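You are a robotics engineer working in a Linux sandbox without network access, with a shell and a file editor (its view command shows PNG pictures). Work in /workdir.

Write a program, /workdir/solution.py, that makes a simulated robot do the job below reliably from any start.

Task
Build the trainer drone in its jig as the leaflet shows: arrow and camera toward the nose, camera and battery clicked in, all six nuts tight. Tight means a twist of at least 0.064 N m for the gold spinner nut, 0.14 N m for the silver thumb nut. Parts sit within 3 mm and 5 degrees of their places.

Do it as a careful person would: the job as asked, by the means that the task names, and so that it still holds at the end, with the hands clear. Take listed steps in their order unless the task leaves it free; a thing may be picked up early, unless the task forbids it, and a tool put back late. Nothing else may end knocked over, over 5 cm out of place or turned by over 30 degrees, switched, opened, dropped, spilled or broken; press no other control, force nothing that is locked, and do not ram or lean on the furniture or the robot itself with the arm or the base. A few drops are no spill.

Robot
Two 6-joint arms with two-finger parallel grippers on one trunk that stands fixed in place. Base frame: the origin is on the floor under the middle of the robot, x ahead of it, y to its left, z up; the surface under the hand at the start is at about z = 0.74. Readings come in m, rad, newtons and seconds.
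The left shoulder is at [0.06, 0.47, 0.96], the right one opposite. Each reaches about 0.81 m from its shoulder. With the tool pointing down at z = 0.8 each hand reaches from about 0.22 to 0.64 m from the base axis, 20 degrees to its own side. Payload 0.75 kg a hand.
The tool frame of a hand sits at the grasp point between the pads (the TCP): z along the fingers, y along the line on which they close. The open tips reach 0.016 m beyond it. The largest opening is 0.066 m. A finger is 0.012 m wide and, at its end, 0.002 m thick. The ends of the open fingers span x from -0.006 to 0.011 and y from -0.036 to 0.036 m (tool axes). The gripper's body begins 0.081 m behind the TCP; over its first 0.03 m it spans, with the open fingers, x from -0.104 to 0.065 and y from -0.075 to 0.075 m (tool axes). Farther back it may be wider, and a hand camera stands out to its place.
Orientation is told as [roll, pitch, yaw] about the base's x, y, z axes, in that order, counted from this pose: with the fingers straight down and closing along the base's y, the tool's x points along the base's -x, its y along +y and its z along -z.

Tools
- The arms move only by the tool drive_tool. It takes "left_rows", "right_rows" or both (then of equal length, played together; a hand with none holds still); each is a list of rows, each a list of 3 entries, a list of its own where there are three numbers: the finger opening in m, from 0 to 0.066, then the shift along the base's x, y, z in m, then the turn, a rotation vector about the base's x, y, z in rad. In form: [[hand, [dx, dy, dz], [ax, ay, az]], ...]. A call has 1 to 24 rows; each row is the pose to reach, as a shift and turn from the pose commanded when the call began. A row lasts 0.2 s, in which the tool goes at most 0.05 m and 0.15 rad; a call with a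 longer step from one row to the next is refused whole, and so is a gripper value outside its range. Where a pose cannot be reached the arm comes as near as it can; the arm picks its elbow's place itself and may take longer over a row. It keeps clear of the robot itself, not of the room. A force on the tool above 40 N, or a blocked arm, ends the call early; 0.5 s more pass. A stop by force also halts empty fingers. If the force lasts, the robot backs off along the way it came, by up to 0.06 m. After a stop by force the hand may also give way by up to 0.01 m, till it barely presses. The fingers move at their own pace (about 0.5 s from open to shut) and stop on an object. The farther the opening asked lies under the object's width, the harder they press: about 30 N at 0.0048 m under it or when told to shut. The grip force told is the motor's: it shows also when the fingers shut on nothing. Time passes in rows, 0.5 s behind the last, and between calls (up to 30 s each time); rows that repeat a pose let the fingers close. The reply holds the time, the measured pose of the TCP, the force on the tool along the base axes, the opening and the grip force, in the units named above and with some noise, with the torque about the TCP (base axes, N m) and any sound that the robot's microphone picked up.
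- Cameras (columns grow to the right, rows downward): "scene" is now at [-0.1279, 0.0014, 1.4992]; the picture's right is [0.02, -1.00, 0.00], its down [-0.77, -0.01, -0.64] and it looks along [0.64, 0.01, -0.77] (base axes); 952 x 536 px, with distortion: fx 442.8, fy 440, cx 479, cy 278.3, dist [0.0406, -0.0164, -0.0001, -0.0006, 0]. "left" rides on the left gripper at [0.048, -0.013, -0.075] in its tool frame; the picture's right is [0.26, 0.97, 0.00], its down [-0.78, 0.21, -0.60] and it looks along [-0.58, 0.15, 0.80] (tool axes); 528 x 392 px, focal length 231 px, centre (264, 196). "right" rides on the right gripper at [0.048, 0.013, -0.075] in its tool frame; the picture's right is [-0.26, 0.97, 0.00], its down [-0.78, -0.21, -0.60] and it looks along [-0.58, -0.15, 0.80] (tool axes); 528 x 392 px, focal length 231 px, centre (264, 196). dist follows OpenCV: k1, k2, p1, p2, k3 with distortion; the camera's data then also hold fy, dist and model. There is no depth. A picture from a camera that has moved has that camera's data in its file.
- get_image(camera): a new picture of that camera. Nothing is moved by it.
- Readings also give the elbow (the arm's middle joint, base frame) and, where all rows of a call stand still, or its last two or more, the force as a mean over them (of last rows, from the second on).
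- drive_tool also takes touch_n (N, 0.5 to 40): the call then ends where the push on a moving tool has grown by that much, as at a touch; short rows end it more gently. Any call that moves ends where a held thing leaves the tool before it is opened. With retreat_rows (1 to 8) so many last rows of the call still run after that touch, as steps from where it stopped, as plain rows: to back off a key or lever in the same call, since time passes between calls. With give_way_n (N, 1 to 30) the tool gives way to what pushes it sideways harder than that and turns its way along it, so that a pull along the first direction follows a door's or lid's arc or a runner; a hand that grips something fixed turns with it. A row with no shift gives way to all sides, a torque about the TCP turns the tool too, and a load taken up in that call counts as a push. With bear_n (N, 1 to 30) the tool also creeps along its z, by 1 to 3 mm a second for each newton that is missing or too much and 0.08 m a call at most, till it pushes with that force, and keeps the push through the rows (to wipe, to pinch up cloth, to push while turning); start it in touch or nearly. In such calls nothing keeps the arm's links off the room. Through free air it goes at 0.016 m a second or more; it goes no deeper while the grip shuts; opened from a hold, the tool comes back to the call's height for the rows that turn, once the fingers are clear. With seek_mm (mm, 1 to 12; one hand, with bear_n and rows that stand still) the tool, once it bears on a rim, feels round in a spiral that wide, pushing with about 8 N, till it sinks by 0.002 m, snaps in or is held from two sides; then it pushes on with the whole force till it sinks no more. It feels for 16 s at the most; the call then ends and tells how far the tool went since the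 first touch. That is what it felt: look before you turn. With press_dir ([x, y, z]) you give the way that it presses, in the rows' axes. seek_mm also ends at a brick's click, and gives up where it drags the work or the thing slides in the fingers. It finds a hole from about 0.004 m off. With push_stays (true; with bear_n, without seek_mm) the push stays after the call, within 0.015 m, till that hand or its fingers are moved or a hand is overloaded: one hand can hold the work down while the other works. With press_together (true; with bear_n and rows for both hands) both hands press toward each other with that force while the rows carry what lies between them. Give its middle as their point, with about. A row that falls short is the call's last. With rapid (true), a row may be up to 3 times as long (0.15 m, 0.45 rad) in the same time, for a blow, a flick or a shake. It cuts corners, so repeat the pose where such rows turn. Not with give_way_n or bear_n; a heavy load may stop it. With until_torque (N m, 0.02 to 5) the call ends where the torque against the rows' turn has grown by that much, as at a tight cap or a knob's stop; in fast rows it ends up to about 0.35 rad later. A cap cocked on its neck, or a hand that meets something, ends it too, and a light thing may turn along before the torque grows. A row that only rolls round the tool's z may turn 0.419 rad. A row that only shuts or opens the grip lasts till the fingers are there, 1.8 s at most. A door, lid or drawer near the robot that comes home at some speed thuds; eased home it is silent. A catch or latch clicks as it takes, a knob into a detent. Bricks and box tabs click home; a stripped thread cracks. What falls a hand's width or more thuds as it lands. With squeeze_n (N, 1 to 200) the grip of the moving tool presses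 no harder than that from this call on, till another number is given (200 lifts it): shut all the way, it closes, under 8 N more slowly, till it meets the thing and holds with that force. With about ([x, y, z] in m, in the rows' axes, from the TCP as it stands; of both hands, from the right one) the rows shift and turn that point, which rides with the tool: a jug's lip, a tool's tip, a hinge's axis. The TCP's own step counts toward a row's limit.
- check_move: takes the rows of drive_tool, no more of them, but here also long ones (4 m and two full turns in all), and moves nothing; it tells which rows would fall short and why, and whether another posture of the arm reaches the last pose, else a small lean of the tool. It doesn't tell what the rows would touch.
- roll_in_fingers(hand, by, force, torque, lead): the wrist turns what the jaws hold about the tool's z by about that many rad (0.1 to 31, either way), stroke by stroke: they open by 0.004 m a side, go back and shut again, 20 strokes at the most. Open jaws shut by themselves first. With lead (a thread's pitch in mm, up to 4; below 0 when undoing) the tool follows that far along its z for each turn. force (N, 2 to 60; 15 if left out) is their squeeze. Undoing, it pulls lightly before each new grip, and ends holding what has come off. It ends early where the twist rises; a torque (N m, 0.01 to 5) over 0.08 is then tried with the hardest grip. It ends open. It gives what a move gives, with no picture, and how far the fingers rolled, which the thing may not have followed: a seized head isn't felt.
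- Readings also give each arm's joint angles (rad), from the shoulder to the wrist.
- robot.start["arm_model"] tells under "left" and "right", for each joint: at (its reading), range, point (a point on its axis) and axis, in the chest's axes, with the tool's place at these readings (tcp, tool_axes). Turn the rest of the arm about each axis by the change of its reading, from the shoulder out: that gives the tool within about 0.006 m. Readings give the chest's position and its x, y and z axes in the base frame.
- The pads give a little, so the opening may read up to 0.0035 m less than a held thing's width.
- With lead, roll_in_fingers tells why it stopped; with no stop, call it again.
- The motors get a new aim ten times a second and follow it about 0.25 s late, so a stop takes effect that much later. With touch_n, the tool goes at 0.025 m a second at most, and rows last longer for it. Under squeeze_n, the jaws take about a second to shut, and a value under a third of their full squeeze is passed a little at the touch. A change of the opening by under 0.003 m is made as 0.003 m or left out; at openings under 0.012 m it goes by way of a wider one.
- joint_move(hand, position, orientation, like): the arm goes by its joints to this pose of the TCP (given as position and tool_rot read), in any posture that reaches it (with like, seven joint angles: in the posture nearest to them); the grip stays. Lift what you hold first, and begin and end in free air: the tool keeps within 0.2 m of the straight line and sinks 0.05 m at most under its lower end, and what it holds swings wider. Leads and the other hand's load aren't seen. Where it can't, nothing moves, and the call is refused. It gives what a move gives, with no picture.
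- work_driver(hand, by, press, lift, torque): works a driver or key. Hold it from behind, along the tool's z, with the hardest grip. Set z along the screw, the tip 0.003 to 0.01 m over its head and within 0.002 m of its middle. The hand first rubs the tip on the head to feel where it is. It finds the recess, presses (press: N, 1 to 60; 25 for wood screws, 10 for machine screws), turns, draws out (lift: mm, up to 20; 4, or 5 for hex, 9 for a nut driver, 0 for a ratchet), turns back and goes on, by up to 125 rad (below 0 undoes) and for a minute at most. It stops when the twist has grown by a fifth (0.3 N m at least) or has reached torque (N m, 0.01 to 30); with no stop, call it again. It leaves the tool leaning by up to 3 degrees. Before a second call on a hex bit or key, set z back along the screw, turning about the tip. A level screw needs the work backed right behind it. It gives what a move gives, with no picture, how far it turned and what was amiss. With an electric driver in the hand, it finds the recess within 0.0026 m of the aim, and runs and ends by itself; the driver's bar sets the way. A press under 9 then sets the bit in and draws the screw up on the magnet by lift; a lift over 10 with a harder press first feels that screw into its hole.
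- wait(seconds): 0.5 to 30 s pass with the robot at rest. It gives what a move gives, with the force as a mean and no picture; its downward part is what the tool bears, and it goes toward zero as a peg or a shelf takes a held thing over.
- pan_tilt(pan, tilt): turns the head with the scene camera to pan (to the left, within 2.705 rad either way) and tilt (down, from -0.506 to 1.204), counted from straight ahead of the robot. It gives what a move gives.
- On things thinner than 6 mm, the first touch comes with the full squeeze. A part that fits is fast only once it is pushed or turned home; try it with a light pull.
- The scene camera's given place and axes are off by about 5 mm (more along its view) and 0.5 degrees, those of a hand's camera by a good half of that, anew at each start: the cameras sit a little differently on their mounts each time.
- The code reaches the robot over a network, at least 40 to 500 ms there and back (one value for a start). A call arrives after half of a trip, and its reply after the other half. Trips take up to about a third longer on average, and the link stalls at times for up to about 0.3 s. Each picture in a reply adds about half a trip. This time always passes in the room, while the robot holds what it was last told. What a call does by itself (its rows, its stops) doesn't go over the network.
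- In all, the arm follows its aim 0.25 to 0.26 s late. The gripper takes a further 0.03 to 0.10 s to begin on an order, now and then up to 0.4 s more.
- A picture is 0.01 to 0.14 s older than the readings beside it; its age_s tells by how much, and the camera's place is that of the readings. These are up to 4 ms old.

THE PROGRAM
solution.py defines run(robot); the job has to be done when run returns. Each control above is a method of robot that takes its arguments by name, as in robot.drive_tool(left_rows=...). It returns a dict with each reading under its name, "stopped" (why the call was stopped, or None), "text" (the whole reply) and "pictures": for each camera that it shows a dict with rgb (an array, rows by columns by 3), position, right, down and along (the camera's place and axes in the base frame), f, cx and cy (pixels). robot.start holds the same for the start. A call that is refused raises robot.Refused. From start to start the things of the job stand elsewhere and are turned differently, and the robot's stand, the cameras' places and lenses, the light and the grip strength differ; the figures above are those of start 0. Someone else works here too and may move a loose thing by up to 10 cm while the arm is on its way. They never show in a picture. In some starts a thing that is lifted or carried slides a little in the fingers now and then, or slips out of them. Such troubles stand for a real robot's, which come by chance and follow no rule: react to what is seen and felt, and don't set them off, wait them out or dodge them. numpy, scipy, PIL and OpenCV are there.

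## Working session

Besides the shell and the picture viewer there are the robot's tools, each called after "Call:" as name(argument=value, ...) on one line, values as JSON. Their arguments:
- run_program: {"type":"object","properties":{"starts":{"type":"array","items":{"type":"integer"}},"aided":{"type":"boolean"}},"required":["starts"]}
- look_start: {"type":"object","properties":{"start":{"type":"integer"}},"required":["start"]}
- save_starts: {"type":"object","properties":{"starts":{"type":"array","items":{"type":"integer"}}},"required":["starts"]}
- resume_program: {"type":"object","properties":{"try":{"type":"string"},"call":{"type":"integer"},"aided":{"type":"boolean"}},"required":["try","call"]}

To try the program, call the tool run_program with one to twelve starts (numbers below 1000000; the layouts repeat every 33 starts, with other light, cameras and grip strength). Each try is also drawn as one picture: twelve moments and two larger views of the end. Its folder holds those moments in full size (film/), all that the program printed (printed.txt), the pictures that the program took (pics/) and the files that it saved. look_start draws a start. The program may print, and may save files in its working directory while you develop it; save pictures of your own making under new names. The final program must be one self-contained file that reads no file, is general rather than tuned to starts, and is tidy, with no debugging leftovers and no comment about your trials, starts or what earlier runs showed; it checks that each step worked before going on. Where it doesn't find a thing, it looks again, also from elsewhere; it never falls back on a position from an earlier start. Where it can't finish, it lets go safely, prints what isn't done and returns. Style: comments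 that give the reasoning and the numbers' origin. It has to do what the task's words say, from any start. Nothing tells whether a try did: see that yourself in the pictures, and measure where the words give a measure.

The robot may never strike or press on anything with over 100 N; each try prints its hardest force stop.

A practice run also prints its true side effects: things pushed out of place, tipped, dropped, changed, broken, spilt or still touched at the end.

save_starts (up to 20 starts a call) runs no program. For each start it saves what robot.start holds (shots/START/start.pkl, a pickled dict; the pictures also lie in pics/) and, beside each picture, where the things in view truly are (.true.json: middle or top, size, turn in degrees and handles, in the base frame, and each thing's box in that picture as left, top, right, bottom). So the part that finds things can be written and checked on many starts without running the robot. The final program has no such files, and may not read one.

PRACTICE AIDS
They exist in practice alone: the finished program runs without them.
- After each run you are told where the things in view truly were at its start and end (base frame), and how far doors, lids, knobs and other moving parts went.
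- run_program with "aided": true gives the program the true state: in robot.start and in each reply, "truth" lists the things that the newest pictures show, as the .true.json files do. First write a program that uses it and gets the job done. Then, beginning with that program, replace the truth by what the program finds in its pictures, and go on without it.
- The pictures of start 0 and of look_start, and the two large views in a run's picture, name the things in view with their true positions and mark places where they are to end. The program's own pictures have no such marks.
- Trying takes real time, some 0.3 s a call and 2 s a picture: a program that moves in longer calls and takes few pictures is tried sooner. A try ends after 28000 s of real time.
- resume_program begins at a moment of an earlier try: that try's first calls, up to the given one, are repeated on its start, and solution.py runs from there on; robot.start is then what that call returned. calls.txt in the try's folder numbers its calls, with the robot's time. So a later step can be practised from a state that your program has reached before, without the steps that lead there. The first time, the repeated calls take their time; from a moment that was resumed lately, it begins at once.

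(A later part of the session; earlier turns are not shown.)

```bash
cd /workdir/dev; cat work.py hand.py
```

```text
from plan import *
#--


def raised(hand, T, level):
    """The joints with the tool lifted to a level, and drawn in as far as the reach demands."""
    inward = unit((SHOULDER[hand.side] - T[:3, 3]) * (1, 1, 0))
    for pull in np.arange(0, 0.15, 0.01) if level > T[2, 3] else ():
        q = hand.joints_for(shifted(T, UP * (level - T[2, 3]) + pull * inward))
        if reachable(q):
            return q
    return hand.joints_for(T)


def clearance(hand, room, path):
    """How high the hand and its load pass over things along a path of joint angles."""
    tools = np.array([hand.tool_at(q) for q in path])
    points = hand_at(tools, max(hand.width, hand.opening))
    if hand.load:
        shape = hand.load.kind.shape
        load = apply(hand.load.T, np.vstack([shape.a, (shape.a + shape.b) / 2, shape.core]))
        points = np.hstack([points, load @ tools[:, :3, :3].transpose(0, 2, 1) + tools[:, None, :3, 3]])
    return room.headroom(points, 10).min()


def route(hand, room, goal):
    """A way to a pose: straight up, across at the lowest level that clears all by 25 mm, and straight down."""
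    start, best, path = hand.T, -np.inf, None
    for level in TABLE + np.arange(0.05, 0.34, 0.02):
        up, over = raised(hand, start, level), raised(hand, goal, level)
        across = hand.swing(over, up)
        free = clearance(hand, room, np.vstack([up, across]))
        if free > best:
            best, path = free, [hand.line(hand.tool_at(up), 0.15), across, hand.line(goal, 0.15, hand.tool_at(over))]
        if free > 0.025:
            break
    return np.vstack(path)


def arrow_way(board, shots):
    """The board's pose, turned so that its white arrow and sockets lie where the pictures show them."""
    ways = [Part(BOARD, board.T @ pose(rot_z(k * math.pi / 2))) for k in range(4)]
    log('   arrow', np.array([way.painted(shots) for way in ways]))  #D
    return max(ways, key=lambda way: way.painted(shots)).T


class Worker(Bench):
    """Carries parts about the bench."""

    def bodies(self, *but):
        return [(DISC, part.T) if part.kind in PROPS and part in self.built else part.body for part in self.things if part not in but]

    def room(self, *but):
        return Room(self.bodies(*but))

    def around(self, part):
        return nearby([other for other in self.things if other is not part], part.middle, 0.08)

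    def nearest(self, point):
        return min(self.hands, key=lambda hand: norm(point - SHOULDER[hand.side]))

    def lift(self, hand):
        """Goes straight up. In free air the hand also learns anew which pose it was last told."""
        hand.go(hand.tool_at(raised(hand, hand.T, hand.T[2, 3] + HOVER)), 0.06)

    def rest(self, hands):
        for hand in hands:
            if np.abs(hand.q - park(hand)).max() > 0.1:
                hand.follow(route(hand, self.room(), hand.tool_at(park(hand))))

    def travel(self, hand, goal):
        self.rest(other for other in self.hands if other is not hand)
        if hand.doubt > 3:
            self.lift(hand)
        hand.follow(route(hand, self.room(), goal))

    def overlook(self, hand, point, distance, headings=(0.5, -0.5)):
        """Pictures of a point from above, from its two sides."""
        room, shots, hand.opening = self.room(), [], WIDEST
        for heading in headings:
            for d in distance + np.arange(0, 0.16, 0.02):
                q = outlook(hand, point, d, tool_turn(bearing(hand, point) + heading, 0), (264 + 150 * heading, 80), TABLE)
                if q is not None and clearance(hand, room, [q]) > 0.025:
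                    self.travel(hand, hand.tool_at(q))
                    shots.append(hand.look())
                    break
        return shots

    def inspect(self, hand, part):
        """Measures a loose part closely."""
        kind, others = part.kind, self.around(part)
        shots = self.overlook(hand, part.middle, max(0.15, 2.5 * kind.shape.radius))
        seen = look_for(kind, shots, [part.T[:3, :3]] + kind.rests * (len(kind.rests) > 1), part.T, 0.01, others, (0, 0.004))
        if not kind.fold and shots:
            # A nut shows so few edges, and so many glints, that it is also tried in every way that it can lie.
            starts = (kind.resting(rot_z(yaw) @ R, seen.middle[:2]) for R in kind.rests + kind.falls for yaw in np.arange(0, 6.2, 0.52))
            T = max((fit(shots, kind.shape, T, others, [0.005, 0.005, 0.001, 0.002, 0.002, 0.2], (10, 5, 3), 80) for T in starts),
                    key=lambda found: found[1])[0]
            seen = max(seen, Part(kind, T, agreement(shots, kind, T, others)), key=lambda part: part.match)
        level, tilt = kind.levelled(seen.T)
        log('inspect', kind.name, show(inv(part.T) @ seen.T), seen.match, 'foot', seen.foot * 1e3, 'tilt', math.degrees(tilt), 'at', seen.middle)  #D
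        if tilt < 0.2 and shots:
            level = fit(shots, kind.shape, level, others, [0.003] * 3 + [0.002, 0.002, 0.05], (4, 3, 2))[0]
            flat = Part(kind, level, agreement(shots, kind, level, others))
            log('   flat', flat.match, 'foot', flat.foot * 1e3)  #D
            seen = flat if flat.match > seen.match - 0.03 else seen
        for shot in shots: note('inspect ' + kind.name, shot, [seen.body], others)  #D
        if seen.match < kind.sure - 0.1 or any(seen.clashes(other) for other in self.built):
            self.lose(part)
        seen.T = shifted(seen.T, max(0, -seen.foot) * UP)
        part.T, part.match, part.inspected = arrow_way(seen, shots) if kind is BOARD else seen.T, seen.match, True

    def lose(self, part):
        for parts in (self.loose, self.built):
            if part in parts:
                parts.remove(part)
        self.last_seen[part.kind] = part.middle
        raise Trouble(f'the {part.kind.name} is not where it should be')

    def search(self, kind):
        """Looks for a missing part round where it was last seen, and then all over the bench."""
        wanted = self.missing(kind)
        if kind in self.last_seen:
            point = self.last_seen.pop(kind) * (1, 1, 0) + TABLE * UP
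            shots = self.overlook(self.nearest(point), point, 0.28, (0.6, 0, -0.6))
            for shot in shots: note('search ' + kind.name, shot, [], [])  #D
            for aloft in (False, True):
                if self.missing(kind) == wanted:
                    self.take_stock([kind], shots, shots, point[:2], 0.17, aloft)
        for stagger in (0.03, -0.03):
            if self.missing(kind) == wanted:
                self.rest(self.hands)
                self.survey(stagger)
        log('search', kind.name, wanted, '->', self.missing(kind), [(p.middle.round(3), round(p.match, 2)) for p in self.loose if p.kind is kind])  #D
        if self.missing(kind) == wanted:
            raise Trouble(f'the {kind.name} is nowhere to be seen')

    def take(self, hand, part, grip):
        """Picks a part up, looking at it twice more on the way down."""
        kind, grips, others = part.kind, grips_of(part.kind), self.around(part)
        hold, width, first, shots = grips.T[grip], grips.width[grip], part.T, []

        def look():
            shots.append(hand.look())
            part.T, match, length = fit(shots, kind.shape, part.T, others, [1.5 * MM, 1.5 * MM, MM, 0.003, 0.003, 0.02], (4, 3, 2), prior=first)
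            log('refit', show(inv(first) @ part.T), match, length, agreement(shots[-1:], kind, part.T, others), part.match)  #D
            note('refit ' + kind.name, shots[-1], [part.body], others)  #D
            if agreement(shots[-1:], kind, part.T, others) < 0.45 * part.match:
                raise Trouble(f'the {kind.name} has moved')

        # Should this try fail, the next one is to prefer another grip.
        self.penalty[kind] = self.penalty.get(kind, 0.0) + 0.4 * grips.like(grip)
        hand.opening = min(WIDEST, width + 0.03)
        self.travel(hand, shifted(part.T @ hold, HOVER * UP))
        look()
        room = self.room(part)
        # A finger on a propeller has to come down near the hub, where the blade is low, and is aimed before it touches.
        spares = (0.006,) if kind in PROPS and grips.cost[grip] < ROUGH else (0.018, 0.013, 0.008)
        above = 4 * MM * UP * (kind in PROPS)
        hand.opening = min(WIDEST, width + next((spare for spare in spares if room.headroom(
            hand_at([part.T @ hold], width + spare), 3)[0] > -0.5 * MM), spares[-1]))
        hand.go(shifted(part.T @ hold, above), 0.06, free=kind in PROPS)
        look()
        if hand.settle(shifted(part.T @ hold, above)) > 5 * MM:
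            raise Trouble(f'the fingers do not get round the {kind.name}')
        if kind in PROPS:
            hand.go(shifted(part.T @ hold, -2 * MM * UP), 0.03, free=False)
        log('grasp miss', show(inv(part.T @ hold) @ hand.T))  #D
        hand.send([0.0] * 5, squeeze_n=16 if kind in PROPS else 200)
        log('closed', hand.width * 1e3, 'of', width * 1e3, show(inv(part.T @ hold) @ hand.T))  #D
        if not hand.grips(width):
            raise Trouble(f'the fingers missed the {kind.name}')
        # The fingers draw the part to the middle between them.
        held = inv(hand.T) @ part.T
        held[1, 3] -= apply(held, grips.centre[grip])[1]
        self.loose.remove(part)
        hand.load, hand.expected, hand.held_width = Part(kind, held), held, hand.width
        hand.go(shifted(hand.T, HOVER * UP), 0.06, free=False)
        self.weigh_up(hand, hand.look())

    def weigh_up(self, hand, shot):
        """Measures how the load lies in the fingers. It turns most easily about the line on which they close."""
        load, view, fingers = hand.load, shot.bare(hand.mount), [(shot.fingers, np.eye(4))]
        if not hand.grips(hand.held_width):
            raise Trouble(f'the {load.kind.name} has slipped out')
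        tight = np.array([0.7 * MM, 0.3 * MM, 0.7 * MM, 0.005, 0.008, 0.015])
        loose = np.array([2 * MM, 0.5 * MM, 2 * MM, 0.06, 0.08, 0.08])

        def best(starts, sd, reaches):
            return max((fit([view], load.kind.shape, T, fingers, sd, reaches, 200, pivot=apply(inv(T), PAD))[:2] for T in starts),
                       key=lambda found: found[1])

        def slid(angles, shifts=((0, 0, 0),)):
            return [shifted(turned(hand.expected, rot_y(angle), PAD), np.array(shift) * MM) for angle in angles for shift in shifts]

        T, match = best([hand.expected], tight, (4, 3, 2))
        d = lambda T: show(pose(T[:3, :3] @ hand.expected[:3, :3].T, apply(T @ inv(hand.expected), PAD) - PAD))  #D
        log('in hand', d(T), match, hand.width * 1e3)  #D
        # Wider searches, each made only if the match has fallen far enough, and believed only if it gains enough.
        widest = 0.12, 0.07, slid(np.arange(-0.6, 0.61, 0.15), [(0, 0, 0), (0, 0, 5), (4, 0, 0), (-4, 0, 0)]), loose, (9, 5, 3, 2)
        if load.kind in PROPS:
            searches = [(0.02, 0.0, [hand.expected @ pose(rot_z(yaw)) for yaw in np.arange(-0.4, 0.41, 0.1)], loose, (8, 5, 3, 2)), widest]
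        elif load.kind is SPINNER:
            # It is mostly seen end-on, where its glints would pass for the outline of a tilted nut.
            searches = [(-1.0, 0.03, slid([0], [(2, 0, 0), (-2, 0, 0)]), tight, (4, 3, 2))]
        else:
            searches = [(0.02, 0.02, slid((-0.14, -0.08, -0.04, 0.04, 0.08, 0.14)), tight * (1, 1, 1, 2, 3, 2), (6, 3, 2)), widest]
        for fall, gain, starts, sd, reaches in searches:
            if match < load.match - fall:
                found, better = best(starts, sd, reaches)
                log('   slid', d(found), better)  #D
                if better > match + gain:
                    T, match, hand.expected = found, better, found
        note('held ' + load.kind.name, view, [(load.kind.shape, T)], fingers)  #D
        load.T, load.match = T, match

    def easiest(self, hand, places):
        """Of some places for the load, each a pose and a cost, the one that suits the way in which it is held."""
        tools = np.array([T for T, _ in places]) @ inv(hand.load.T)
        above = tools + np.outer(np.r_[UP, 0], [0, 0, 0, 0.03])
        cost = np.maximum(strain(hand, tools), strain(hand, above)) + [cost for _, cost in places]
        k = np.argsort(cost)[:100]
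        cost[k] += np.minimum(5, crowding(self.room(), tools[k], np.full(len(k), hand.width)))
        k = k[cost[k].argmin()]
        if not np.isfinite(cost[k]):
            raise Trouble(f'the {hand.load.kind.name} cannot be brought there as it is held')
        return places[k][0]

    def let_go(self, hand):
        hand.send([hand.width + 0.012] * 3)
        hand.load = None

    def set_down(self, hand, goal):
        """Lowers the load until the bench bears it, 3 mm past where it should touch."""
        load = hand.load
        self.travel(hand, shifted(goal, 0.025 * UP) @ inv(load.T))
        self.weigh_up(hand, hand.look())
        goal = self.easiest(hand, [(goal, 0)])
        hand.go(shifted(goal, -0.003 * UP) @ inv(load.T), 0.04, free=False)
        log('set down', show(inv(goal) @ hand.T @ load.T))  #D
        self.let_go(hand)
        self.loose.append(Part(load.kind, goal))
        self.lift(hand)

    def put_aside(self, hand):
        """Sets the load down on a free spot: as it usually lies if the grip allows that, or else as it is held."""
        load, room = hand.load, self.room()
        places = resting_places(load.kind, room, self.jig, load.kind.rests)
        held = (hand.T @ load.T)[:3, :3]
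        self.set_down(hand, self.easiest(hand, places + [
            (load.kind.resting(rot_z(yaw_of(T)) @ held, apply(T, load.kind.shape.middle)[:2]), 3 + cost) for T, cost in places]))

    def recover(self):
        """After a mishap: lifts the hands clear, sets down what they still hold, and notes where the rest was lost."""
        for hand in self.hands:
            if hand.load and not hand.grips(hand.held_width):
                self.last_seen[hand.load.kind], hand.load = apply(hand.T, PAD), None
            if not hand.load and hand.opening < hand.width + 0.004:
                self.let_go(hand)
            if clearance(hand, self.room(), [hand.q]) < 0.03 or hand.doubt > 3:
                self.lift(hand)
            if hand.load:
                self.put_aside(hand)
from find import *
#--
# The point of the pads that is set on a hold: 3 mm up from the fingertips, in the middle of their width.
PAD = np.array([3.0, 0, 13.0]) * MM


class Trouble(Exception):
    """Something did not go as it should; the step is to be looked at afresh."""


class Stopped(Trouble):
    """The robot ended a move early: by force, by torque, or because the load left the fingers."""


def reachable(q):
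    return np.all((q > LOWEST) & (q < HIGHEST), -1)


def between(A, B, share):
    return pose(rot(share * turn_of(B[:3, :3] @ A[:3, :3].T)) @ A[:3, :3], A[:3, 3] + share * (B[:3, 3] - A[:3, 3]))


def gap(A, B):
    """How far apart two poses are: in m, and in rad."""
    return norm(A[:3, 3] - B[:3, 3]), norm(turn_of(A[:3, :3] @ B[:3, :3].T))


class Hand:
    """One arm, steered by where its tool truly is: the joints' readings plus their calibrated offsets."""

    def __init__(self, robot, side):
        self.robot, self.side, self.clicked = robot, side, False
        self.calibrate(np.zeros(15))
        self.take(robot.start)
        self.opening = WIDEST
        self.lose_aim()
        self.told_mount = self.mount = inv(self.reading) @ camera_pose(robot.start['pictures'][side])
        self.white = self.load = self.expected = self.held_width = None

    def calibrate(self, errors):
        """errors: the joints' offsets, a shift of the shoulder, and a shift and a turn of the tool on its wrist."""
        self.errors, self.offsets = errors, errors[:6]
        self.base, self.tip = pose(None, errors[6:9]), pose(rot(errors[12:]), errors[9:12])

    def tool_at(self, q):
        return self.base @ forward(self.side, q) @ self.tip

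    def joints_for(self, T):
        return inverse(self.side, inv(self.base) @ T @ inv(self.tip))

    def take(self, reply):
        side = self.side
        turn = Rotation.from_euler('xyz', reply[side + '_tool_rot']).as_matrix()
        self.reading = pose(turn @ DOWN, reply[side + '_position'])
        self.width, self.reply = reply[side + '_width'], reply
        self.clicked = self.clicked or self.heard('snap', 'click')

    @property
    def q(self):
        return inverse(self.side, self.reading) + self.offsets

    @property
    def T(self):
        return self.tool_at(self.q)

    def lag(self, q, way):
        """How far each joint comes to rest from its aim, after moving up (way 1), down (-1) or not at all (0).

        Sag and friction were measured in free air; the shoulder's both grow with the reach.
        """
        reach = norm(forward(self.side, q)[:2, 3] - SHOULDER[self.side][:2])
        sag = np.array([0, 7 + 40 * reach, 5, -1, 0.5, 0]) / 1000
        friction = np.array([2.5, 11 + 18 * reach, 5, 2, 4.5, 2.2]) / 1000
        return sag - way * friction

    def send(self, steps, **options):
        """Plays a list of steps, each an aim for the joints or an opening."""
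        todo, last = [], self.aim
        for step in steps:
            T = last
            if np.isscalar(step):
                self.opening = float(np.clip(step, 0, WIDEST))
            else:
                T = forward(self.side, np.clip(step - self.offsets, *STOPS))
            shift, turn = gap(T, last)
            # A row may take 0.05 m and 0.15 rad.
            count = int(max(shift / 0.049, turn / 0.148)) + 1
            todo += [(self.opening, between(last, T, (k + 1) / count)) for k in range(count)]
            last = T
        for first in range(0, len(todo), 24):
            chunk = todo[first:first + 24]
            rows = [[opening, (T[:3, 3] - self.aim[:3, 3]).tolist(), turn_of(T[:3, :3] @ self.aim[:3, :3].T).tolist()]
                    for opening, T in chunk]
            self.take(self.robot.drive_tool(**{self.side + '_rows': rows}, **options))
            self.opening, self.aim = chunk[-1]
            if self.reply['stopped']:
                self.lose_aim()
                raise Stopped(f'the {self.side} hand was stopped: {self.reply["stopped"]}')

    def lose_aim(self):
        """At the start and after a stop, the pose last commanded is known only to lie within the joints' slack."""
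        self.aim, self.doubt = forward(self.side, self.idle(self.q) - self.offsets), 20.0

    def learn_aim(self, q):
        """Corrects the belief in the commanded pose by where a free move to q has ended.

        doubt is the belief's variance in units of a move's own scatter, which is about 1 mm.
        """
        meant = forward(self.side, q - self.offsets)
        self.doubt = max(self.doubt + 0.05, gap(meant, self.reading)[0] / (2 * MM) - 1.5)
        gain = self.doubt / (self.doubt + 1)
        near = between(meant, self.reading, gain)
        self.aim = pose(near[:3, :3] @ meant[:3, :3].T @ self.aim[:3, :3], self.aim[:3, 3] + near[:3, 3] - meant[:3, 3])
        self.doubt *= 1 - gain

    def jump(self, q):
        """A joint move, which works from any posture and sets the commanded pose outright."""
        aim = self.idle(q) - self.offsets
        T = forward(self.side, aim)
        self.take(self.robot.joint_move(hand=self.side, position=T[:3, 3].tolist(), like=np.insert(aim, 2, 0).tolist(),
                                        orientation=Rotation.from_matrix(T[:3, :3] @ DOWN).as_euler('xyz').tolist()))
        self.aim, self.doubt = T, 2.0

    def leads(self, path):
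        """Aims that take the joints along a path, each leading by the joint's lag. The first takes up the slack."""
        moves, way, aims = np.ptp(path, axis=0) > 0.0008, np.zeros(6), []
        for q, step in zip(path, np.gradient(path, axis=0)):
            way = np.where(moves & (abs(step) > 1e-5), np.sign(step), way)
            aims.append(q - self.lag(q, way if aims else 0.8 * way))
        return aims

    def idle(self, q):
        """The aim that leaves the joints at q in the middle of their slack."""
        return q - self.lag(q, np.zeros(6))

    def follow(self, path, free=True):
        """Takes the joints along a path and waits two rows for them to arrive. free: it is to end touching nothing."""
        aims = self.leads(np.vstack([self.q, path]))
        self.send([*aims, aims[-1], aims[-1]])
        if free:
            self.learn_aim(path[-1])

    def line(self, goal, speed=0.1, start=None):
        """Joint angles along the straight way to a pose, row by row, slowing toward the end."""
        start = self.T if start is None else start
        shift, turn = gap(goal, start)
        rows = int(1.5 * max(shift, 0.2 * turn) / (0.2 * speed)) + 1
        shares = np.sin(np.arange(1, rows + 1) / rows * math.pi / 2)
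        return self.joints_for(np.array([between(start, goal, s) for s in shares]))

    def go(self, goal, speed=0.1, free=True):
        self.follow(self.line(goal, speed), free)

    def swing(self, q, start=None):
        """Joint angles along the way to q that turns all joints evenly."""
        start = self.q if start is None else start
        rows = int(np.max(abs(q - start) / (0.06, 0.06, 0.09, 0.12, 0.12, 0.125))) + 2
        return start + (q - start) * (np.arange(1, rows + 1) / rows)[:, None]

    def settle(self, goal):
        """Nudges the pads, twice at the most, to within a millimetre of a goal. Returns how far off they still are."""
        for _ in range(2):
            miss = apply(self.T, PAD) - apply(goal, PAD)
            log('  settle', miss * 1e3)  #D
            if max(norm(miss[:2]), abs(miss[2])) < MM:
                break
            self.go(goal, 0.03)
        return norm(apply(self.T, PAD) - apply(goal, PAD))

    def bear(self, newtons):
        """Presses straight down with a force for some three seconds."""
        try:
            self.send([self.opening] * 12, bear_n=newtons, press_dir=[0, 0, -1])
        except Stopped:
            if not self.clicked:
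                raise
        log('bear', newtons, self.T[:3, 3] * 1e3, np.array(self.reply[self.side + '_wrist_force']))  #D
        self.lose_aim()

    def heard(self, *sounds):
        return any(sound in line for line in self.reply.get('text', '').splitlines() if line.startswith('heard') for sound in sounds)

    def grips(self, width):
        """Whether the shut fingers have a thing of about that width between them. The pads give by up to 3.5 mm."""
        return min(width - 3.7 * MM, 0.7 * width) < self.width < width + 6 * MM

    def look(self):
        return Shot(self, self.robot.get_image(camera=self.side)['pictures'][self.side])

    def viewpoint(self, target, distance, R, uv=(264, 80)):
        """The tool's pose, turned by R, from which its camera shows a point at a pixel and a distance."""
        ray = unit(np.array([(uv[0] - 264) / 231, (uv[1] - 196) / 231, 1]))
        return pose(R, target - R @ apply(self.mount, ray * distance))


def table_colour(view):
    """The bare table fills most of the bench in any picture; the brighter half of it is out of the shadows."""
    grid = np.stack([*np.meshgrid(np.arange(0.28, 0.72, 0.01), np.arange(-0.5, 0.5, 0.01)), np.full((100, 44), TABLE)], -1)
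    uv = view.pixels(grid)
    colours = view.colours(uv)[view.shows(uv)]
    light = colours.mean(1)
    return np.median(colours[light >= np.median(light)], 0) if len(light) > 100 else None


class Shot(View):
    """A hand camera's picture, with the fingers in it marked as covered."""

    def __init__(self, hand, picture):
        super().__init__(picture, 1.0)
        self.hand, self.width = hand, hand.width
        self.joints = inverse(hand.side, self.T @ inv(hand.told_mount))
        self.fingers = Shape(finger_solids(hand.width))
        self.place()
        self.table = table_colour(self)
        if hand.white is not None:
            self.white = hand.white

    def place(self):
        """Works out the camera's pose by the hand's present calibration."""
        self.tool = self.hand.tool_at(self.joints + self.hand.offsets)
        self.T = self.tool @ self.hand.mount
        self.covered = cv2.dilate(self.mask([(self.fingers, self.tool)]), np.ones((5, 5), np.uint8))

    def bare(self, T=None):
        """The same picture with nothing marked as covered, for things that lie in front of the fingers."""
        view = copy.copy(self)
        view.covered, view.T = np.zeros_like(self.covered), self.T if T is None else T
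        return view
```

```bash
cd /workdir/dev; cat plan.py bench.py
```

```text
from bench import *
#--
HOVER = 0.05
# The jig is screwed to the bench this far behind its front edge. Before that edge stands the robot's own deck.
BENCH_FRONT = 0.243
OWN_DECK = Shape([box(0, 195, -800, 800, 700, 840, BLACK)]), np.eye(4)


def skin(low, high, spacing):
    """Points all over the sides and the first end of a four-sided loft."""
    low, high = np.array(low, float), np.array(high, float)
    u, v, w = (np.linspace(0, 1, int(length / spacing) + 2) for length in (
        norm(high[1] - high[0]), norm(high[3] - high[0]), norm(high[0] - low[0])))
    u, v, w = (x.reshape(-1, 1) for x in np.meshgrid(u, v, w))
    c = low[:, None] * (1 - w) + high[:, None] * w
    points = (c[0] * (1 - u) + c[1] * u) * (1 - v) + (c[3] * (1 - u) + c[2] * u) * v
    return points[((u % 1 == 0) | (v % 1 == 0) | (w == 0)).ravel()] * MM


def hand_points():
    """Points on the hand in the tool's frame, and with which finger each moves (1, -1, or 0 for none).

    The blocks are the rail, the unused camera, the wrist and the hand's camera, each grown by 3 mm.
    """
    rings = [[(x0, y0, z), (x1, y0, z), (x1, y1, z), (x0, y1, z)] for z, x0, x1, y0, y1 in FINGER_SECTIONS]
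    finger = np.vstack([skin(a, b, spacing) for a, b, spacing in zip(rings, rings[1:], (4.5, 7, 9, 10))])
    blocks = np.vstack([skin(*([(x0, -y, z), (x1, -y, z), (x1, y, z), (x0, y, z)] for z in (z0, z1)), spacing)
                        for x0, x1, y, z0, z1, spacing in ((-40, 28, 78, -72, -108, 9), (-107, -52, 24, -78, -133, 9),
                                                           (-38, 38, 33, -108, -200, 20), (34, 62, 26, -61, -89, 9))])
    sides = np.r_[np.ones(len(finger)), -np.ones(len(finger)), np.zeros(len(blocks))]
    return np.vstack([finger, finger * (1, -1, 1), blocks]).astype(np.float32), sides.astype(np.float32)


HAND, FINGER_SIDE = hand_points()
CORNERS = np.unique((HAND @ np.array([(x, y, z) for x in (-2, -1, -0.3, 0.3, 1, 2) for y in (-0.3, 0.3) for z in (1,)]).T).argmax(0))


def hand_at(tools, openings, some=slice(None)):
    """The hand's points for a stack of tool poses."""
    tools = np.asarray(tools, np.float32)
    spread = np.multiply.outer(np.broadcast_to(openings, len(tools)) / 2, FINGER_SIDE[some]).astype(np.float32)
    return HAND[some] @ tools[:, :3, :3].transpose(0, 2, 1) + tools[:, None, :3, 3] + spread[..., None] * tools[:, None, :3, 1]


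class Room:
    """A map of how high things stand on the bench, in cells of 1 mm. Hands come and go from above."""

    CORNER, CELLS = np.array([0.1, -0.8]), np.array([950, 1600])

    def __init__(self, bodies):
        self.maps = {0: np.full(self.CELLS, TABLE, np.float32)}
        for shape, T in bodies + [OWN_DECK]:
            for (low, high, _, _), normals, offsets in zip(shape.solids, shape.normals, shape.offsets):
                corners = apply(T, np.vstack([low, high]))
                cells = np.rint((corners[:, :2] - self.CORNER) / MM).astype(np.int32)
                (i0, j0), (i1, j1) = np.clip([cells.min(0), cells.max(0) + 1], 0, self.CELLS)
                if i0 == i1 or j0 == j1:
                    continue
                inside = np.zeros((i1 - i0, j1 - j0), np.uint8)
                cv2.fillConvexPoly(inside, cv2.convexHull((cells - (i0, j0))[:, ::-1].astype(np.int32)), 1)
                x, y = np.ogrid[i0:i1, j0:j1]
                x, y, top = x * MM + self.CORNER[0] - T[0, 3], y * MM + self.CORNER[1] - T[1, 3], corners[:, 2].max()
                for n, offset in zip(normals @ T[:3, :3].T, offsets):
                    if n[2] > 0.2:
                        top = np.minimum(top, T[2, 3] + (offset - n[0] * x - n[1] * y) / n[2])
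                patch = self.maps[0][i0:i1, j0:j1]
                np.maximum(patch, top * inside, out=patch)

    def headroom(self, points, margin):
        """The least height of each set of points above all that lies within margin (mm) of them."""
        if margin not in self.maps:
            self.maps[margin] = cv2.dilate(self.maps[0], cv2.getStructuringElement(cv2.MORPH_ELLIPSE, (2 * margin + 1,) * 2))
        i, j = (np.clip((points[..., k] - np.float32(self.CORNER[k] - MM / 2)) * np.float32(1 / MM), 0, self.CELLS[k] - 1)
                .astype(np.int32) for k in (0, 1))
        return (points[..., 2] - self.maps[margin][i, j]).min(-1)


def square_grips(kind):
    """The tool's poses in a part's frame, turned round each hold's closing axis as far as the part leaves room."""
    rows = []
    for centre, axis, width, cost in kind.holds:
        ahead = -UP if abs(axis[2]) < 0.5 else np.array([1.0, 0, 0])
        for angle in np.radians(np.arange(-180, 180, 6)):
            z = rot(axis * angle) @ ahead
            R = np.column_stack([np.cross(axis, z), axis, z])
            if any((lie @ z)[2] < -0.45 for lie in kind.rests + kind.falls if abs(lie[2] @ axis) < 0.5) or z[2] < -0.45:
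                rows.append((pose(R, centre - R @ PAD), centre, width, cost))
    T, _, width, _ = (np.array(column) for column in zip(*rows))
    free = np.ones(len(T), bool)
    for first in range(0, len(T), 100):
        points = hand_at(T[first:first + 100], width[first:first + 100] + 6 * MM)
        for ball, normals, offsets in zip(kind.shape.balls, kind.shape.normals, kind.shape.offsets):
            grip, point = np.nonzero(((points - ball[:3].astype(np.float32)) ** 2).sum(-1) < (ball[3] + MM) ** 2)
            free[first + grip[(points[grip, point] @ normals.T - offsets).max(1) < 0.3 * MM]] = False
    return [row for row, ok in zip(rows, free) if ok]


def hub_grips(kind):
    """A propeller's blades leave no room for a fingertip's whole width, and a sloping blade twists out of a grip.

    So the tool leans, and the low corners of its tips pinch the hub: one on the low side of a blade's root, the
    other in the gap opposite. They stand 3.5 mm over the hub's foot, where the first lies on the blade.
    """
    s, rows = 1 if kind is BLUE_PROP else -1, []
    for blade in (0, 120, 240):
        for aside, cost in ((13, 0.3), (21, 0.0), (28, 0.3)):
            toward = s * rot_z(math.radians(blade - s * aside))[:, 1]
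            for lean in np.radians(np.arange(12, 47, 4)):
                z, edge = -toward * math.sin(lean) - UP * math.cos(lean), toward * math.cos(lean) - UP * math.sin(lean)
                for x in (edge, -edge):
                    R = np.column_stack([x, np.cross(z, x), z])
                    pad = (3.5 * UP - 5.3 * edge - 3 * z) * MM
                    rows.append((pose(R, pad - R @ PAD), 5 * MM * UP, 12.6 * MM, cost + 3 * max(0, 0.35 - lean, lean - 0.62)))
    return rows


def blade_grips(kind):
    """Where the hub is shut in, a blade is pinched edge to edge, far out where it slopes least, to move it clear."""
    s, rows = 1 if kind is BLUE_PROP else -1, []
    for blade in np.radians((0, 120, 240)):
        for lean in np.radians(np.arange(0, 45, 4)):
            for facing in (0, math.pi):
                R = rot_z(blade) @ rot_x(0.1 * s) @ rot_y(-lean) @ DOWN @ rot_z(facing)
                pad = rot_z(blade) @ (46, s, 2.5 + 3 * math.cos(lean) + 5 * math.sin(lean)) * MM
                rows.append((pose(R, pad - R @ PAD), rot_z(blade) @ (46, s, 4.5) * MM, 16.5 * MM, ROUGH + 1))
    return rows


class Grips:
    """All ways to hold a kind: the tool's pose in the part's frame, the point between the pads, the width, a cost."""

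    def __init__(self, kind):
        rows = hub_grips(kind) + blade_grips(kind) if kind in PROPS else square_grips(kind)
        self.T, self.centre, self.width, self.cost = (np.array(column) for column in zip(*rows))

    def like(self, grip):
        """Which grips are much the same as one of them."""
        return (norm(self.centre - self.centre[grip]) < 5 * MM) & (norm(self.T[:, :3, 1:3] - self.T[grip, :3, 1:3]).max(1) < 0.25)


GRIPS = {}


def grips_of(kind):
    if kind not in GRIPS:
        GRIPS[kind] = Grips(kind)
    return GRIPS[kind]


def strain(hand, tools):
    """A cost for how near each pose takes the arm to its limits; infinite beyond them."""
    q = hand.joints_for(tools)
    slack = np.minimum(q - LOWEST, HIGHEST - q) / (0.2, 0.08, 0.35, 0.3, 0.3, 0.15)
    return np.where(reachable(q), (np.maximum(0, 1 - slack) ** 2).sum(-1), np.inf)


def ease(hand, kind, T, exact=False):
    """The cost of each grip on a part at pose T, the things round it aside.

    Where the place has to be exact, it also counts how flat the camera looks at it, and whether the camera shows
    the points that have to fit.
    """
    grips = grips_of(kind)
    tools = T @ grips.T
    cost = np.full(len(tools), np.inf)
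    k = np.flatnonzero((tools[:, 2, 2] < -0.5) & (abs(tools[:, 2, 1]) < 0.6) & ((grips.cost < ROUGH) | (not exact)))
    k = k[hand_at(tools[k], grips.width[k], CORNERS)[..., 2].min(1, initial=9) > TABLE - 0.5 * MM]
    tools = tools[k]
    above = tools + np.outer(np.r_[UP, 0], [0, 0, 0, max(HOVER, exact * (kind.entry + 0.015))])
    flat = 1 - unit(tools[:, :3, :3] @ (hand.mount[:3, 3] - PAD))[:, 2]
    cost[k] = (grips.cost[k] / 2 + (2.0 if exact else 1.3) * np.maximum(strain(hand, tools), strain(hand, above))
               + 1.5 * (1 + tools[:, 2, 2]) + (1.5 if exact else 0.5) * flat)
    if exact:
        seen = ((kind.marks - grips.T[k, None, :3, 3]) @ grips.T[k, :3, :3] - hand.mount[:3, 3]) @ hand.mount[:3, :3]
        u, v = (seen[..., axis] / np.maximum(seen[..., 2], MM) * 231 for axis in (0, 1))
        # The shut fingers fill the picture from 35 px above its middle down, but for the gap between them.
        hidden = (abs(u) > 250) | (v < -185) | ((v > -35 + 0.3 * abs(u)) & (abs(u) > 20))
        cost[k] += 1.2 * hidden.mean(1)
    return cost


def crowding(room, tools, width):
    """A cost for how near the hand, its fingers open by 4 mm a side or shut, comes to things; infinite if it touches."""
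    cost = np.zeros(len(tools))
    for first in range(0, len(tools), 100):
        k = slice(first, first + 100)
        points = np.hstack([hand_at(tools[k], width[k] + 8 * MM), hand_at(tools[k], width[k], slice(0, 2 * (FINGER_SIDE > 0).sum(), 2))])
        cost[k] = sum(price * (room.headroom(points, margin) < -0.5 * MM) for margin, price in ((3, 1.0), (6, 0.4), (10, 0.15)))
        cost[k][room.headroom(points, 1) < -0.5 * MM] = np.inf
    return cost


def cheapest(kind, cost, places, batch=60, most=900):
    """The grip that costs least once the crowding at some places, each a room and the part's pose in it, is added."""
    grips, best, pick = grips_of(kind), np.inf, None
    order = np.argsort(cost)[:most]
    order = order[np.isfinite(cost[order])]
    for first in range(0, len(order), batch):
        k = order[first:first + batch]
        total = cost[k]
        for room, T in places:
            k, total = k[total < best], total[total < best]
            total = total + crowding(room, T @ grips.T[k], grips.width[k])
        if len(k) and total.min() < best:
            best, pick = total.min(), k[total.argmin()]
    return best, pick


class Move:
    """One carry: a hand takes a part with a grip and sets it down at a pose."""

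    def __init__(self, cost, hand, grip, goal, final):
        self.cost, self.hand, self.grip, self.goal, self.final = cost, hand, grip, goal, final


def direct(hands, part, seats, room, penalty):
    """The best way to take a part straight to one of its seats."""
    moves = []
    for hand in hands:
        take = ease(hand, part.kind, part.T) + penalty
        for seat in seats:
            cost, grip = cheapest(part.kind, take + ease(hand, part.kind, seat, True), [(room, part.T), (room, seat)])
            moves.append(Move(cost, hand, grip, seat, True))
    return min(moves, key=lambda move: move.cost)


def resting_places(kind, room, jig, turns, count=10):
    """Free spots of the bench, spread out and as near as may be to where both hands reach, each with a cost."""
    spots = np.stack(np.meshgrid(np.arange(0.26, 0.62, 0.01), np.arange(-0.45, 0.451, 0.01)), -1).reshape(-1, 2)
    far = np.max([norm(spots - shoulder[:2]) for shoulder in SHOULDER.values()], 0)
    # What slips out of the fingers near the bench's edge may end on the floor.
    risk = 1.5 * np.maximum(0, 1 - (spots[:, 0] - jig[0, 3] + BENCH_FRONT) / 0.13) ** 2
    outline = np.vstack([kind.shape.a[::len(kind.shape.a) // 40 + 1], kind.shape.core])
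    places = []
    for R in turns:
        lying = np.array([kind.resting(rot_z(yaw) @ R) for yaw in np.radians(np.arange(0, 360, 30 if kind.fold < 2 else 15))])
        free, roomy = np.zeros((2, len(spots), len(lying)), bool)
        for k, T in enumerate(lying):
            points = (apply(T, outline) * (1, 1, 0) + np.pad(spots, ((0, 0), (0, 1)), constant_values=TABLE)[:, None])
            feet = apply(T, kind.shape.a)
            front = spots[:, 0] + feet[feet[:, 2] < TABLE + 0.5 * MM, 0].min()
            free[:, k] = (room.headroom(points, 6) > -0.5 * MM) & (front > jig[0, 3] - BENCH_FRONT + 0.025)
            roomy[:, k] = room.headroom(points, 20) > -0.5 * MM
        worth = np.where(free.any(1), 0.3 * free.mean(1) + 0.2 * (free & roomy).mean(1) - 3 * far - risk, -np.inf)
        for _ in range(count):
            i = worth.argmax()
            places += [(shifted(T, (*spots[i], 0)), risk[i] + 0.3 * ~ok) for T, ok in zip(lying[free[i]], roomy[i][free[i]])]
            worth[norm(spots - spots[i]) < 0.055] = -np.inf
    return places


# A stop on the way costs time and adds a chance of dropping the part.
STOP = 1.5


def by_relay(hands, part, seats, room, later, jig, penalty):
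    """The best first carry of a way that sets the part down, where the later room is free, and takes it up anew."""
    kind, grips = part.kind, grips_of(part.kind)

    def costs(hand, T, exact):
        cost = ease(hand, kind, T, exact)
        k = np.flatnonzero(np.isfinite(cost))
        cost[k] += crowding(room, T @ grips.T[k], grips.width[k])
        return cost

    # Tables of costs by place, hand and grip.
    take = np.array([costs(hand, part.T, False) + penalty for hand in hands])
    give = np.array([np.min([costs(hand, seat, True) for seat in seats], 0) for hand in hands])
    fallen = all((part.T[2, :3] * R[2]).sum() < 0.7 for R in kind.rests) and kind.fold
    places = resting_places(kind, later, jig, kind.rests + kind.falls * bool(fallen))
    best = Move(np.inf, None, None, None, False)
    if not places:
        return best
    here = np.array([[ease(hand, kind, T) for hand in hands] for T, _ in places], np.float32)
    tight, finish = np.array([cost for _, cost in places]), give
    # What it costs to finish from each grip, with up to two more stops: to turn a part over, or to change hands.
    for _ in range(2):
        onward = (here + finish).min((1, 2)) + tight + STOP
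        finish = np.minimum(give, (here + onward[:, None, None]).min(0))
    bounds = (here + take).min((1, 2)) + (here + finish).min((1, 2)) + tight
    for k in np.argsort(bounds):
        if bounds[k] >= best.cost - 0.1:
            break
        T = places[k][0]
        onward = min(cheapest(kind, cost, [(later, T)], most=120)[0] for cost in here[k] + finish) + tight[k]
        for hand, cost in zip(hands, here[k] + take):
            cost, grip = cheapest(kind, cost, [(later, T)], most=120)
            if cost + onward < best.cost:
                best = Move(cost + onward, hand, grip, T, False)
    return best


def next_move(hands, part, seats, room, jig, penalty):
    straight = direct(hands, part, seats, room, penalty)
    if straight.cost < 3.0:
        return straight
    stop = by_relay(hands, part, seats, room, room, jig, penalty)
    return straight if straight.cost < stop.cost + STOP else stop


def seats_in(jig):
    """The leaflet's steps in their order, each a kind and where it goes. The jig's x runs to the tail."""
    def at(x, y, z, degrees=0):
        return jig @ pose(rot_z(math.radians(degrees)), np.array([x, y, z]) * MM)

    arms, clamp = DECK + PLATE, DECK + PLATE + BAR
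    tray, prop = clamp + TUBE, arms + MOTOR
    motors = {d: MOTOR_X * rot_z(math.radians(d))[:2, 0] for d in (45, -45, 135, -135)}
    return ([(BOTTOM, at(0, 0, DECK))]
            + [(GREY_ARM if abs(d) < 90 else RED_ARM, at(0, 0, arms, d)) for d in motors]
            + [(CLAMP_PLATE, at(0, 0, clamp)), (CAMERA, at(SOCKET_X, 0, arms)), (BOARD, at(0, 0, clamp + 2)), (TRAY, at(0, 0, tray))]
            + [(THUMB_NUT, at(x, 0, tray + PLATE)) for x in (STUD_X, -STUD_X)] + [(BATTERY, at(0, 0, tray + PLATE))]
            + [(BLUE_PROP if d in (45, -135) else WHITE_PROP, at(*xy, prop)) for d, xy in motors.items()]
            + [(SPINNER, at(*xy, prop + HUB)) for xy in motors.values()])


def alike(kind, seat):
    """All poses in which a part does as well as in a seat. A propeller or a nut may be turned anyhow."""
    count = kind.fold if kind.fold in (1, 2) else 24
    return [seat @ pose(rot_z(2 * math.pi * k / count)) for k in range(count)]
from calib import *
#--


class Part:
    """A thing at pose T. Once built in, it has the number of its step. to_go: how far down a nut is yet to be turned."""

    inspected, step, to_go, tightenings, draws = False, None, 4 * MM, 0, 0

    def __init__(self, kind, T, match=1.0):
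        self.kind, self.T, self.match = kind, T, match

    @property
    def body(self):
        return self.kind.shape, self.T

    @property
    def middle(self):
        return apply(self.T, self.kind.shape.middle)

    @property
    def foot(self):
        """How high its lowest corner is above the table."""
        return apply(self.T, np.vstack([self.kind.shape.a, self.kind.shape.b]))[:, 2].min() - TABLE

    def painted(self, views):
        """How well the colours seen all over it suit its paints, each paint counting alike."""
        scores = []
        for view in views:
            uv = view.pixels(apply(self.T, self.kind.shape.core))
            grid = np.stack(np.meshgrid(*(np.linspace(a, b, 50) for a, b in zip(uv.min(0), uv.max(0)))), -1)
            paints = view.cast([self.body], grid.reshape(-1, 2))[3]
            suit, shown = likeness(view.colours(grid).reshape(-1, 3), paints), view.shows(grid).ravel()
            scores += [suit[shown & (paints == paint)].mean() for paint in set(paints[shown]) - {UNKNOWN}]
        return np.mean(scores or [0])

    def sunk_in(self, other, depth):
        """The share of this part that lies deeper than depth in another."""
        if norm(self.middle - other.middle) > self.kind.shape.radius + other.kind.shape.radius:
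            return 0.0
        return (other.kind.shape.distance(apply(inv(other.T) @ self.T, self.kind.shape.core)) < -depth).mean()

    def clashes(self, other):
        """Whether two sightings take up the same room, so that one of them is false."""
        if other.kind not in KIT or self.kind not in KIT:
            return self.sunk_in(other, 1.5 * MM) > 0.4
        twins = self.kind is other.kind and norm(self.middle - other.middle) < 0.3 * self.kind.shape.radius
        return twins or max(self.sunk_in(other, -1.5 * MM), other.sunk_in(self, -1.5 * MM)) > 0.3


def nearby(parts, point, radius):
    return [part.body for part in parts if norm(part.middle - point) < radius + part.kind.shape.radius]


def best_views(views, kind, T, count):
    """The views that show most of a part, and largest."""
    points, middle = apply(T, kind.shape.core), apply(T, kind.shape.middle)
    worth = np.array([v.shows(v.pixels(points)).mean() ** 2 * v.f / norm(v.eye - middle) for v in views])
    return [views[i] for i in np.argsort(-worth)[:count] if worth[i] > 0.35 * worth.max()]


def slid(T, kind, view, lift):
    """A pose moved along a view's line of sight, so that it lies higher by lift and looks much the same."""
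    ray = view.eye - apply(T, kind.shape.middle)
    return shifted(T, ray * lift / ray[2])


def leeway(kind, raised=False):
    """How far a lying part may be from a guess: flat on the table, unless it may lie on other things."""
    return np.array([0.01, 0.01, 0.008, 0.12, 0.12, 0.2]) if kind.slants or raised else FLAT


def agreement(views, kind, T, others):
    """How well a pose matches in each view, allowing for the millimetre or two by which the views disagree."""
    fits = [fit([view], kind.shape, T, others, [0.0015] * 3 + [0.02] * 3, (3, 2), 150) for view in views]
    return sum(match * length for _, match, length in fits) / max(1e-6, sum(length for _, _, length in fits))


def look_for(kind, views, turns, near, span, others, lifts=(0,)):
    """The best fit of a kind that lies within span of a sighting, and higher than that by one of the lifts."""
    views = best_views(views, kind, near, 3)
    middle = apply(near, kind.shape.middle)
    patch = views[0].cropped(middle, span + 1.2 * kind.shape.radius) if views else None
    if patch is None:
        return Part(kind, near, 0.0)
    finder, sd = Finder(patch), leeway(kind, len(lifts) > 1)
    lift = middle[2] - apply(kind.resting(near[:3, :3]), kind.shape.middle)[2]
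    guesses = [guess for R in turns for guess in finder.guesses(kind, R, middle[:2], span + 0.8 * kind.shape.radius, 4, lift)]
    guesses = [near] + [T for _, T in sorted(guesses, key=lambda guess: -guess[0])
                        if norm(apply(T, kind.shape.middle) - middle) < 1.5 * span + 0.3 * kind.shape.radius][:4]
    fits = sorted((fit(views[:1], kind.shape, T, others, sd, (5, 2), 150) for T in guesses), key=lambda x: -x[1])
    found = []
    for T, match, _ in fits[:3]:
        if match > 0.85 * fits[0][1] and all(gap(T, part.T)[1] > 0.3 for part in found):
            T = max((fit(views, kind.shape, slid(T, kind, views[0], dz), others, sd, (6, 3), 100) for dz in lifts),
                    key=lambda x: x[1])[0]
            found.append(Part(kind, T, agreement(views, kind, T, others)))
    return max(found, key=lambda part: part.match, default=Part(kind, near, 0.0))


def recognise(kind, wanted, finder, views, turns, centre, span, known, aloft):
    """Spots parts of a kind in one picture, checks them in the others, and returns the best that are new.

    aloft: they may have fallen onto the drone.
    """
    parts = [part for part in known if part.kind in KIT]
    fixtures = [part for part in known if part.kind not in KIT]
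    apart = 0.5 if kind.shape.radius > 0.05 else 9
    guesses = sorted((guess for R in turns for guess in finder.guesses(kind, R, centre, span, 4 * wanted + 2, apart=apart)),
                     key=lambda guess: -guess[0])
    sightings = []
    for _, T in guesses[:4 * wanted + 4]:
        T, match, _ = fit([finder.view], kind.shape, T, nearby(parts, T[:3, 3], 0.1), leeway(kind), (4, 2), 150)
        if match > 0.3 and not any(Part(kind, T).clashes(other) for other in parts):
            sightings.append(Part(kind, T, match))
    tried, checked, found = [], [], []
    for seen in sorted(sightings, key=lambda part: -part.match):
        sure = sum(part.match > kind.sure + 0.05 for part in checked) >= wanted
        if sure or len(tried) > 2 * wanted or any(seen.clashes(other) for other in tried + checked):
            continue
        beside = any(seen.sunk_in(other, -0.01) > 0 for other in fixtures)
        lifts = np.arange(0, 0.07 if aloft else 0.025 if kind.slants else 0.01 if beside else MM, 0.0075)
        part = look_for(kind, views, turns, seen.T, 0.015, nearby(parts, seen.middle, 0.1), lifts)
        tried.append(seen)
        rivals = [other for other in checked if part.clashes(other)]
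        if (part.foot > -(8 if kind.slants else 4) * MM and all(part.match > other.match for other in rivals)
                and not any(part.clashes(other) for other in known)):
            checked = [other for other in checked if other not in rivals] + [part]
    return sorted((part for part in checked if part.match > kind.sure), key=lambda part: -part.match)[:wanted]


def scene_view(robot):
    picture = robot.get_image(camera='scene')['pictures']['scene']
    return View(picture, table_colour(View(picture, 1.0)))


def spot(kind, view, centre, span, sd):
    """The best fit of a large thing in one picture."""
    fits = [fit([view], kind.shape, T, [], sd, (12, 6, 3, 2)) for _, T in Finder(view).guesses(kind, UPRIGHT[0], centre, span, 5)]
    T, match, _ = max(fits, key=lambda x: x[1], default=(None, 0, 0))
    return Part(kind, T, match) if match > kind.sure else None


class Bench:
    """What is known of the things on the bench."""

    def __init__(self, robot):
        self.robot, self.hands = robot, [Hand(robot, side) for side in SHOULDER]
        self.fixtures, self.loose, self.built = [], [], []
        self.last_seen, self.penalty, self.last_carried = {}, {}, None

    @property
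    def things(self):
        return self.fixtures + self.built + self.loose

    def missing(self, kind):
        return KIT.get(kind, 1) - sum(part.kind is kind for part in self.things)

    def set_up(self):
        """Finds the jig and the leaflet, and calibrates both arms and the scene camera on the jig."""
        for hand in self.hands:
            hand.jump(park(hand))
        for pan, tilt in ((0, 0.9), (0.15, 1.0), (-0.15, 0.8)):
            self.robot.pan_tilt(pan=pan, tilt=tilt)
            scene = scene_view(self.robot)
            seen = spot(JIG, scene, (0.45, 0), (0.3, 0.45), FLAT)
            if seen:
                break
        else:
            raise Trouble('the jig is not to be seen')
        self.jig, _ = calibrate(self.hands, seen.T)
        self.scene_error = self.jig @ inv(seen.T)
        scene.T = self.scene_error @ scene.T
        leaflet = spot(LEAFLET, scene, (0.8, 0), (0.25, 0.6), [0.03, 0.03, 0.003, 0.01, 0.03, 0.1])
        self.fixtures = [Part(JIG, self.jig)] + [leaflet] * bool(leaflet)

    def sweep(self, hand, stagger=0.0):
        """Pictures from 0.27 m of all of the bench that a hand reaches."""
        s, shots = MIRROR[hand.side], []
        hand.opening = WIDEST
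        for x, y in [(x, 0.36) for x in np.arange(0.27, 0.73, 0.09)] + [(0.66, 0.05), (0.38, 0.05), (0.28, 0.05)]:
            q = outlook(hand, np.array([x + stagger, -s * (y + stagger), TABLE]), 0.27, tool_turn(0.2 * s, 0), (264, 70), TABLE + 0.14)
            if q is not None:
                hand.follow(hand.swing(q))
                shots.append(hand.look())
        hand.follow(hand.swing(park(hand)))
        return shots

    def take_stock(self, kinds, pictures, shots, centre, span, aloft=False):
        """Looks through pictures for the missing parts of some kinds, as they usually lie and then as if fallen."""
        for fallen in (False, True):
            for picture in pictures:
                finder = None
                for kind in kinds:
                    turns = kind.falls if fallen else kind.rests
                    if self.missing(kind) > 0 and turns:
                        finder = finder or Finder(picture)
                        finder.explained = picture.mask([p.body for p in self.things if p.kind in KIT or p.kind is LEAFLET])
                        found = recognise(kind, self.missing(kind), finder, shots, turns, centre, span, self.things, aloft)
                        (self.loose if kind in KIT else self.fixtures).extend(found)

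    def survey(self, stagger=0.0):
        shots = [shot for hand in self.hands for shot in self.sweep(hand, stagger)]
        scene = scene_view(self.robot)
        scene.T = self.scene_error @ scene.T
        self.take_stock(list(KIT) + [RACK, PEG_BOARD], [scene] + shots, shots, (0.52, 0), (0.32, 0.72))
```

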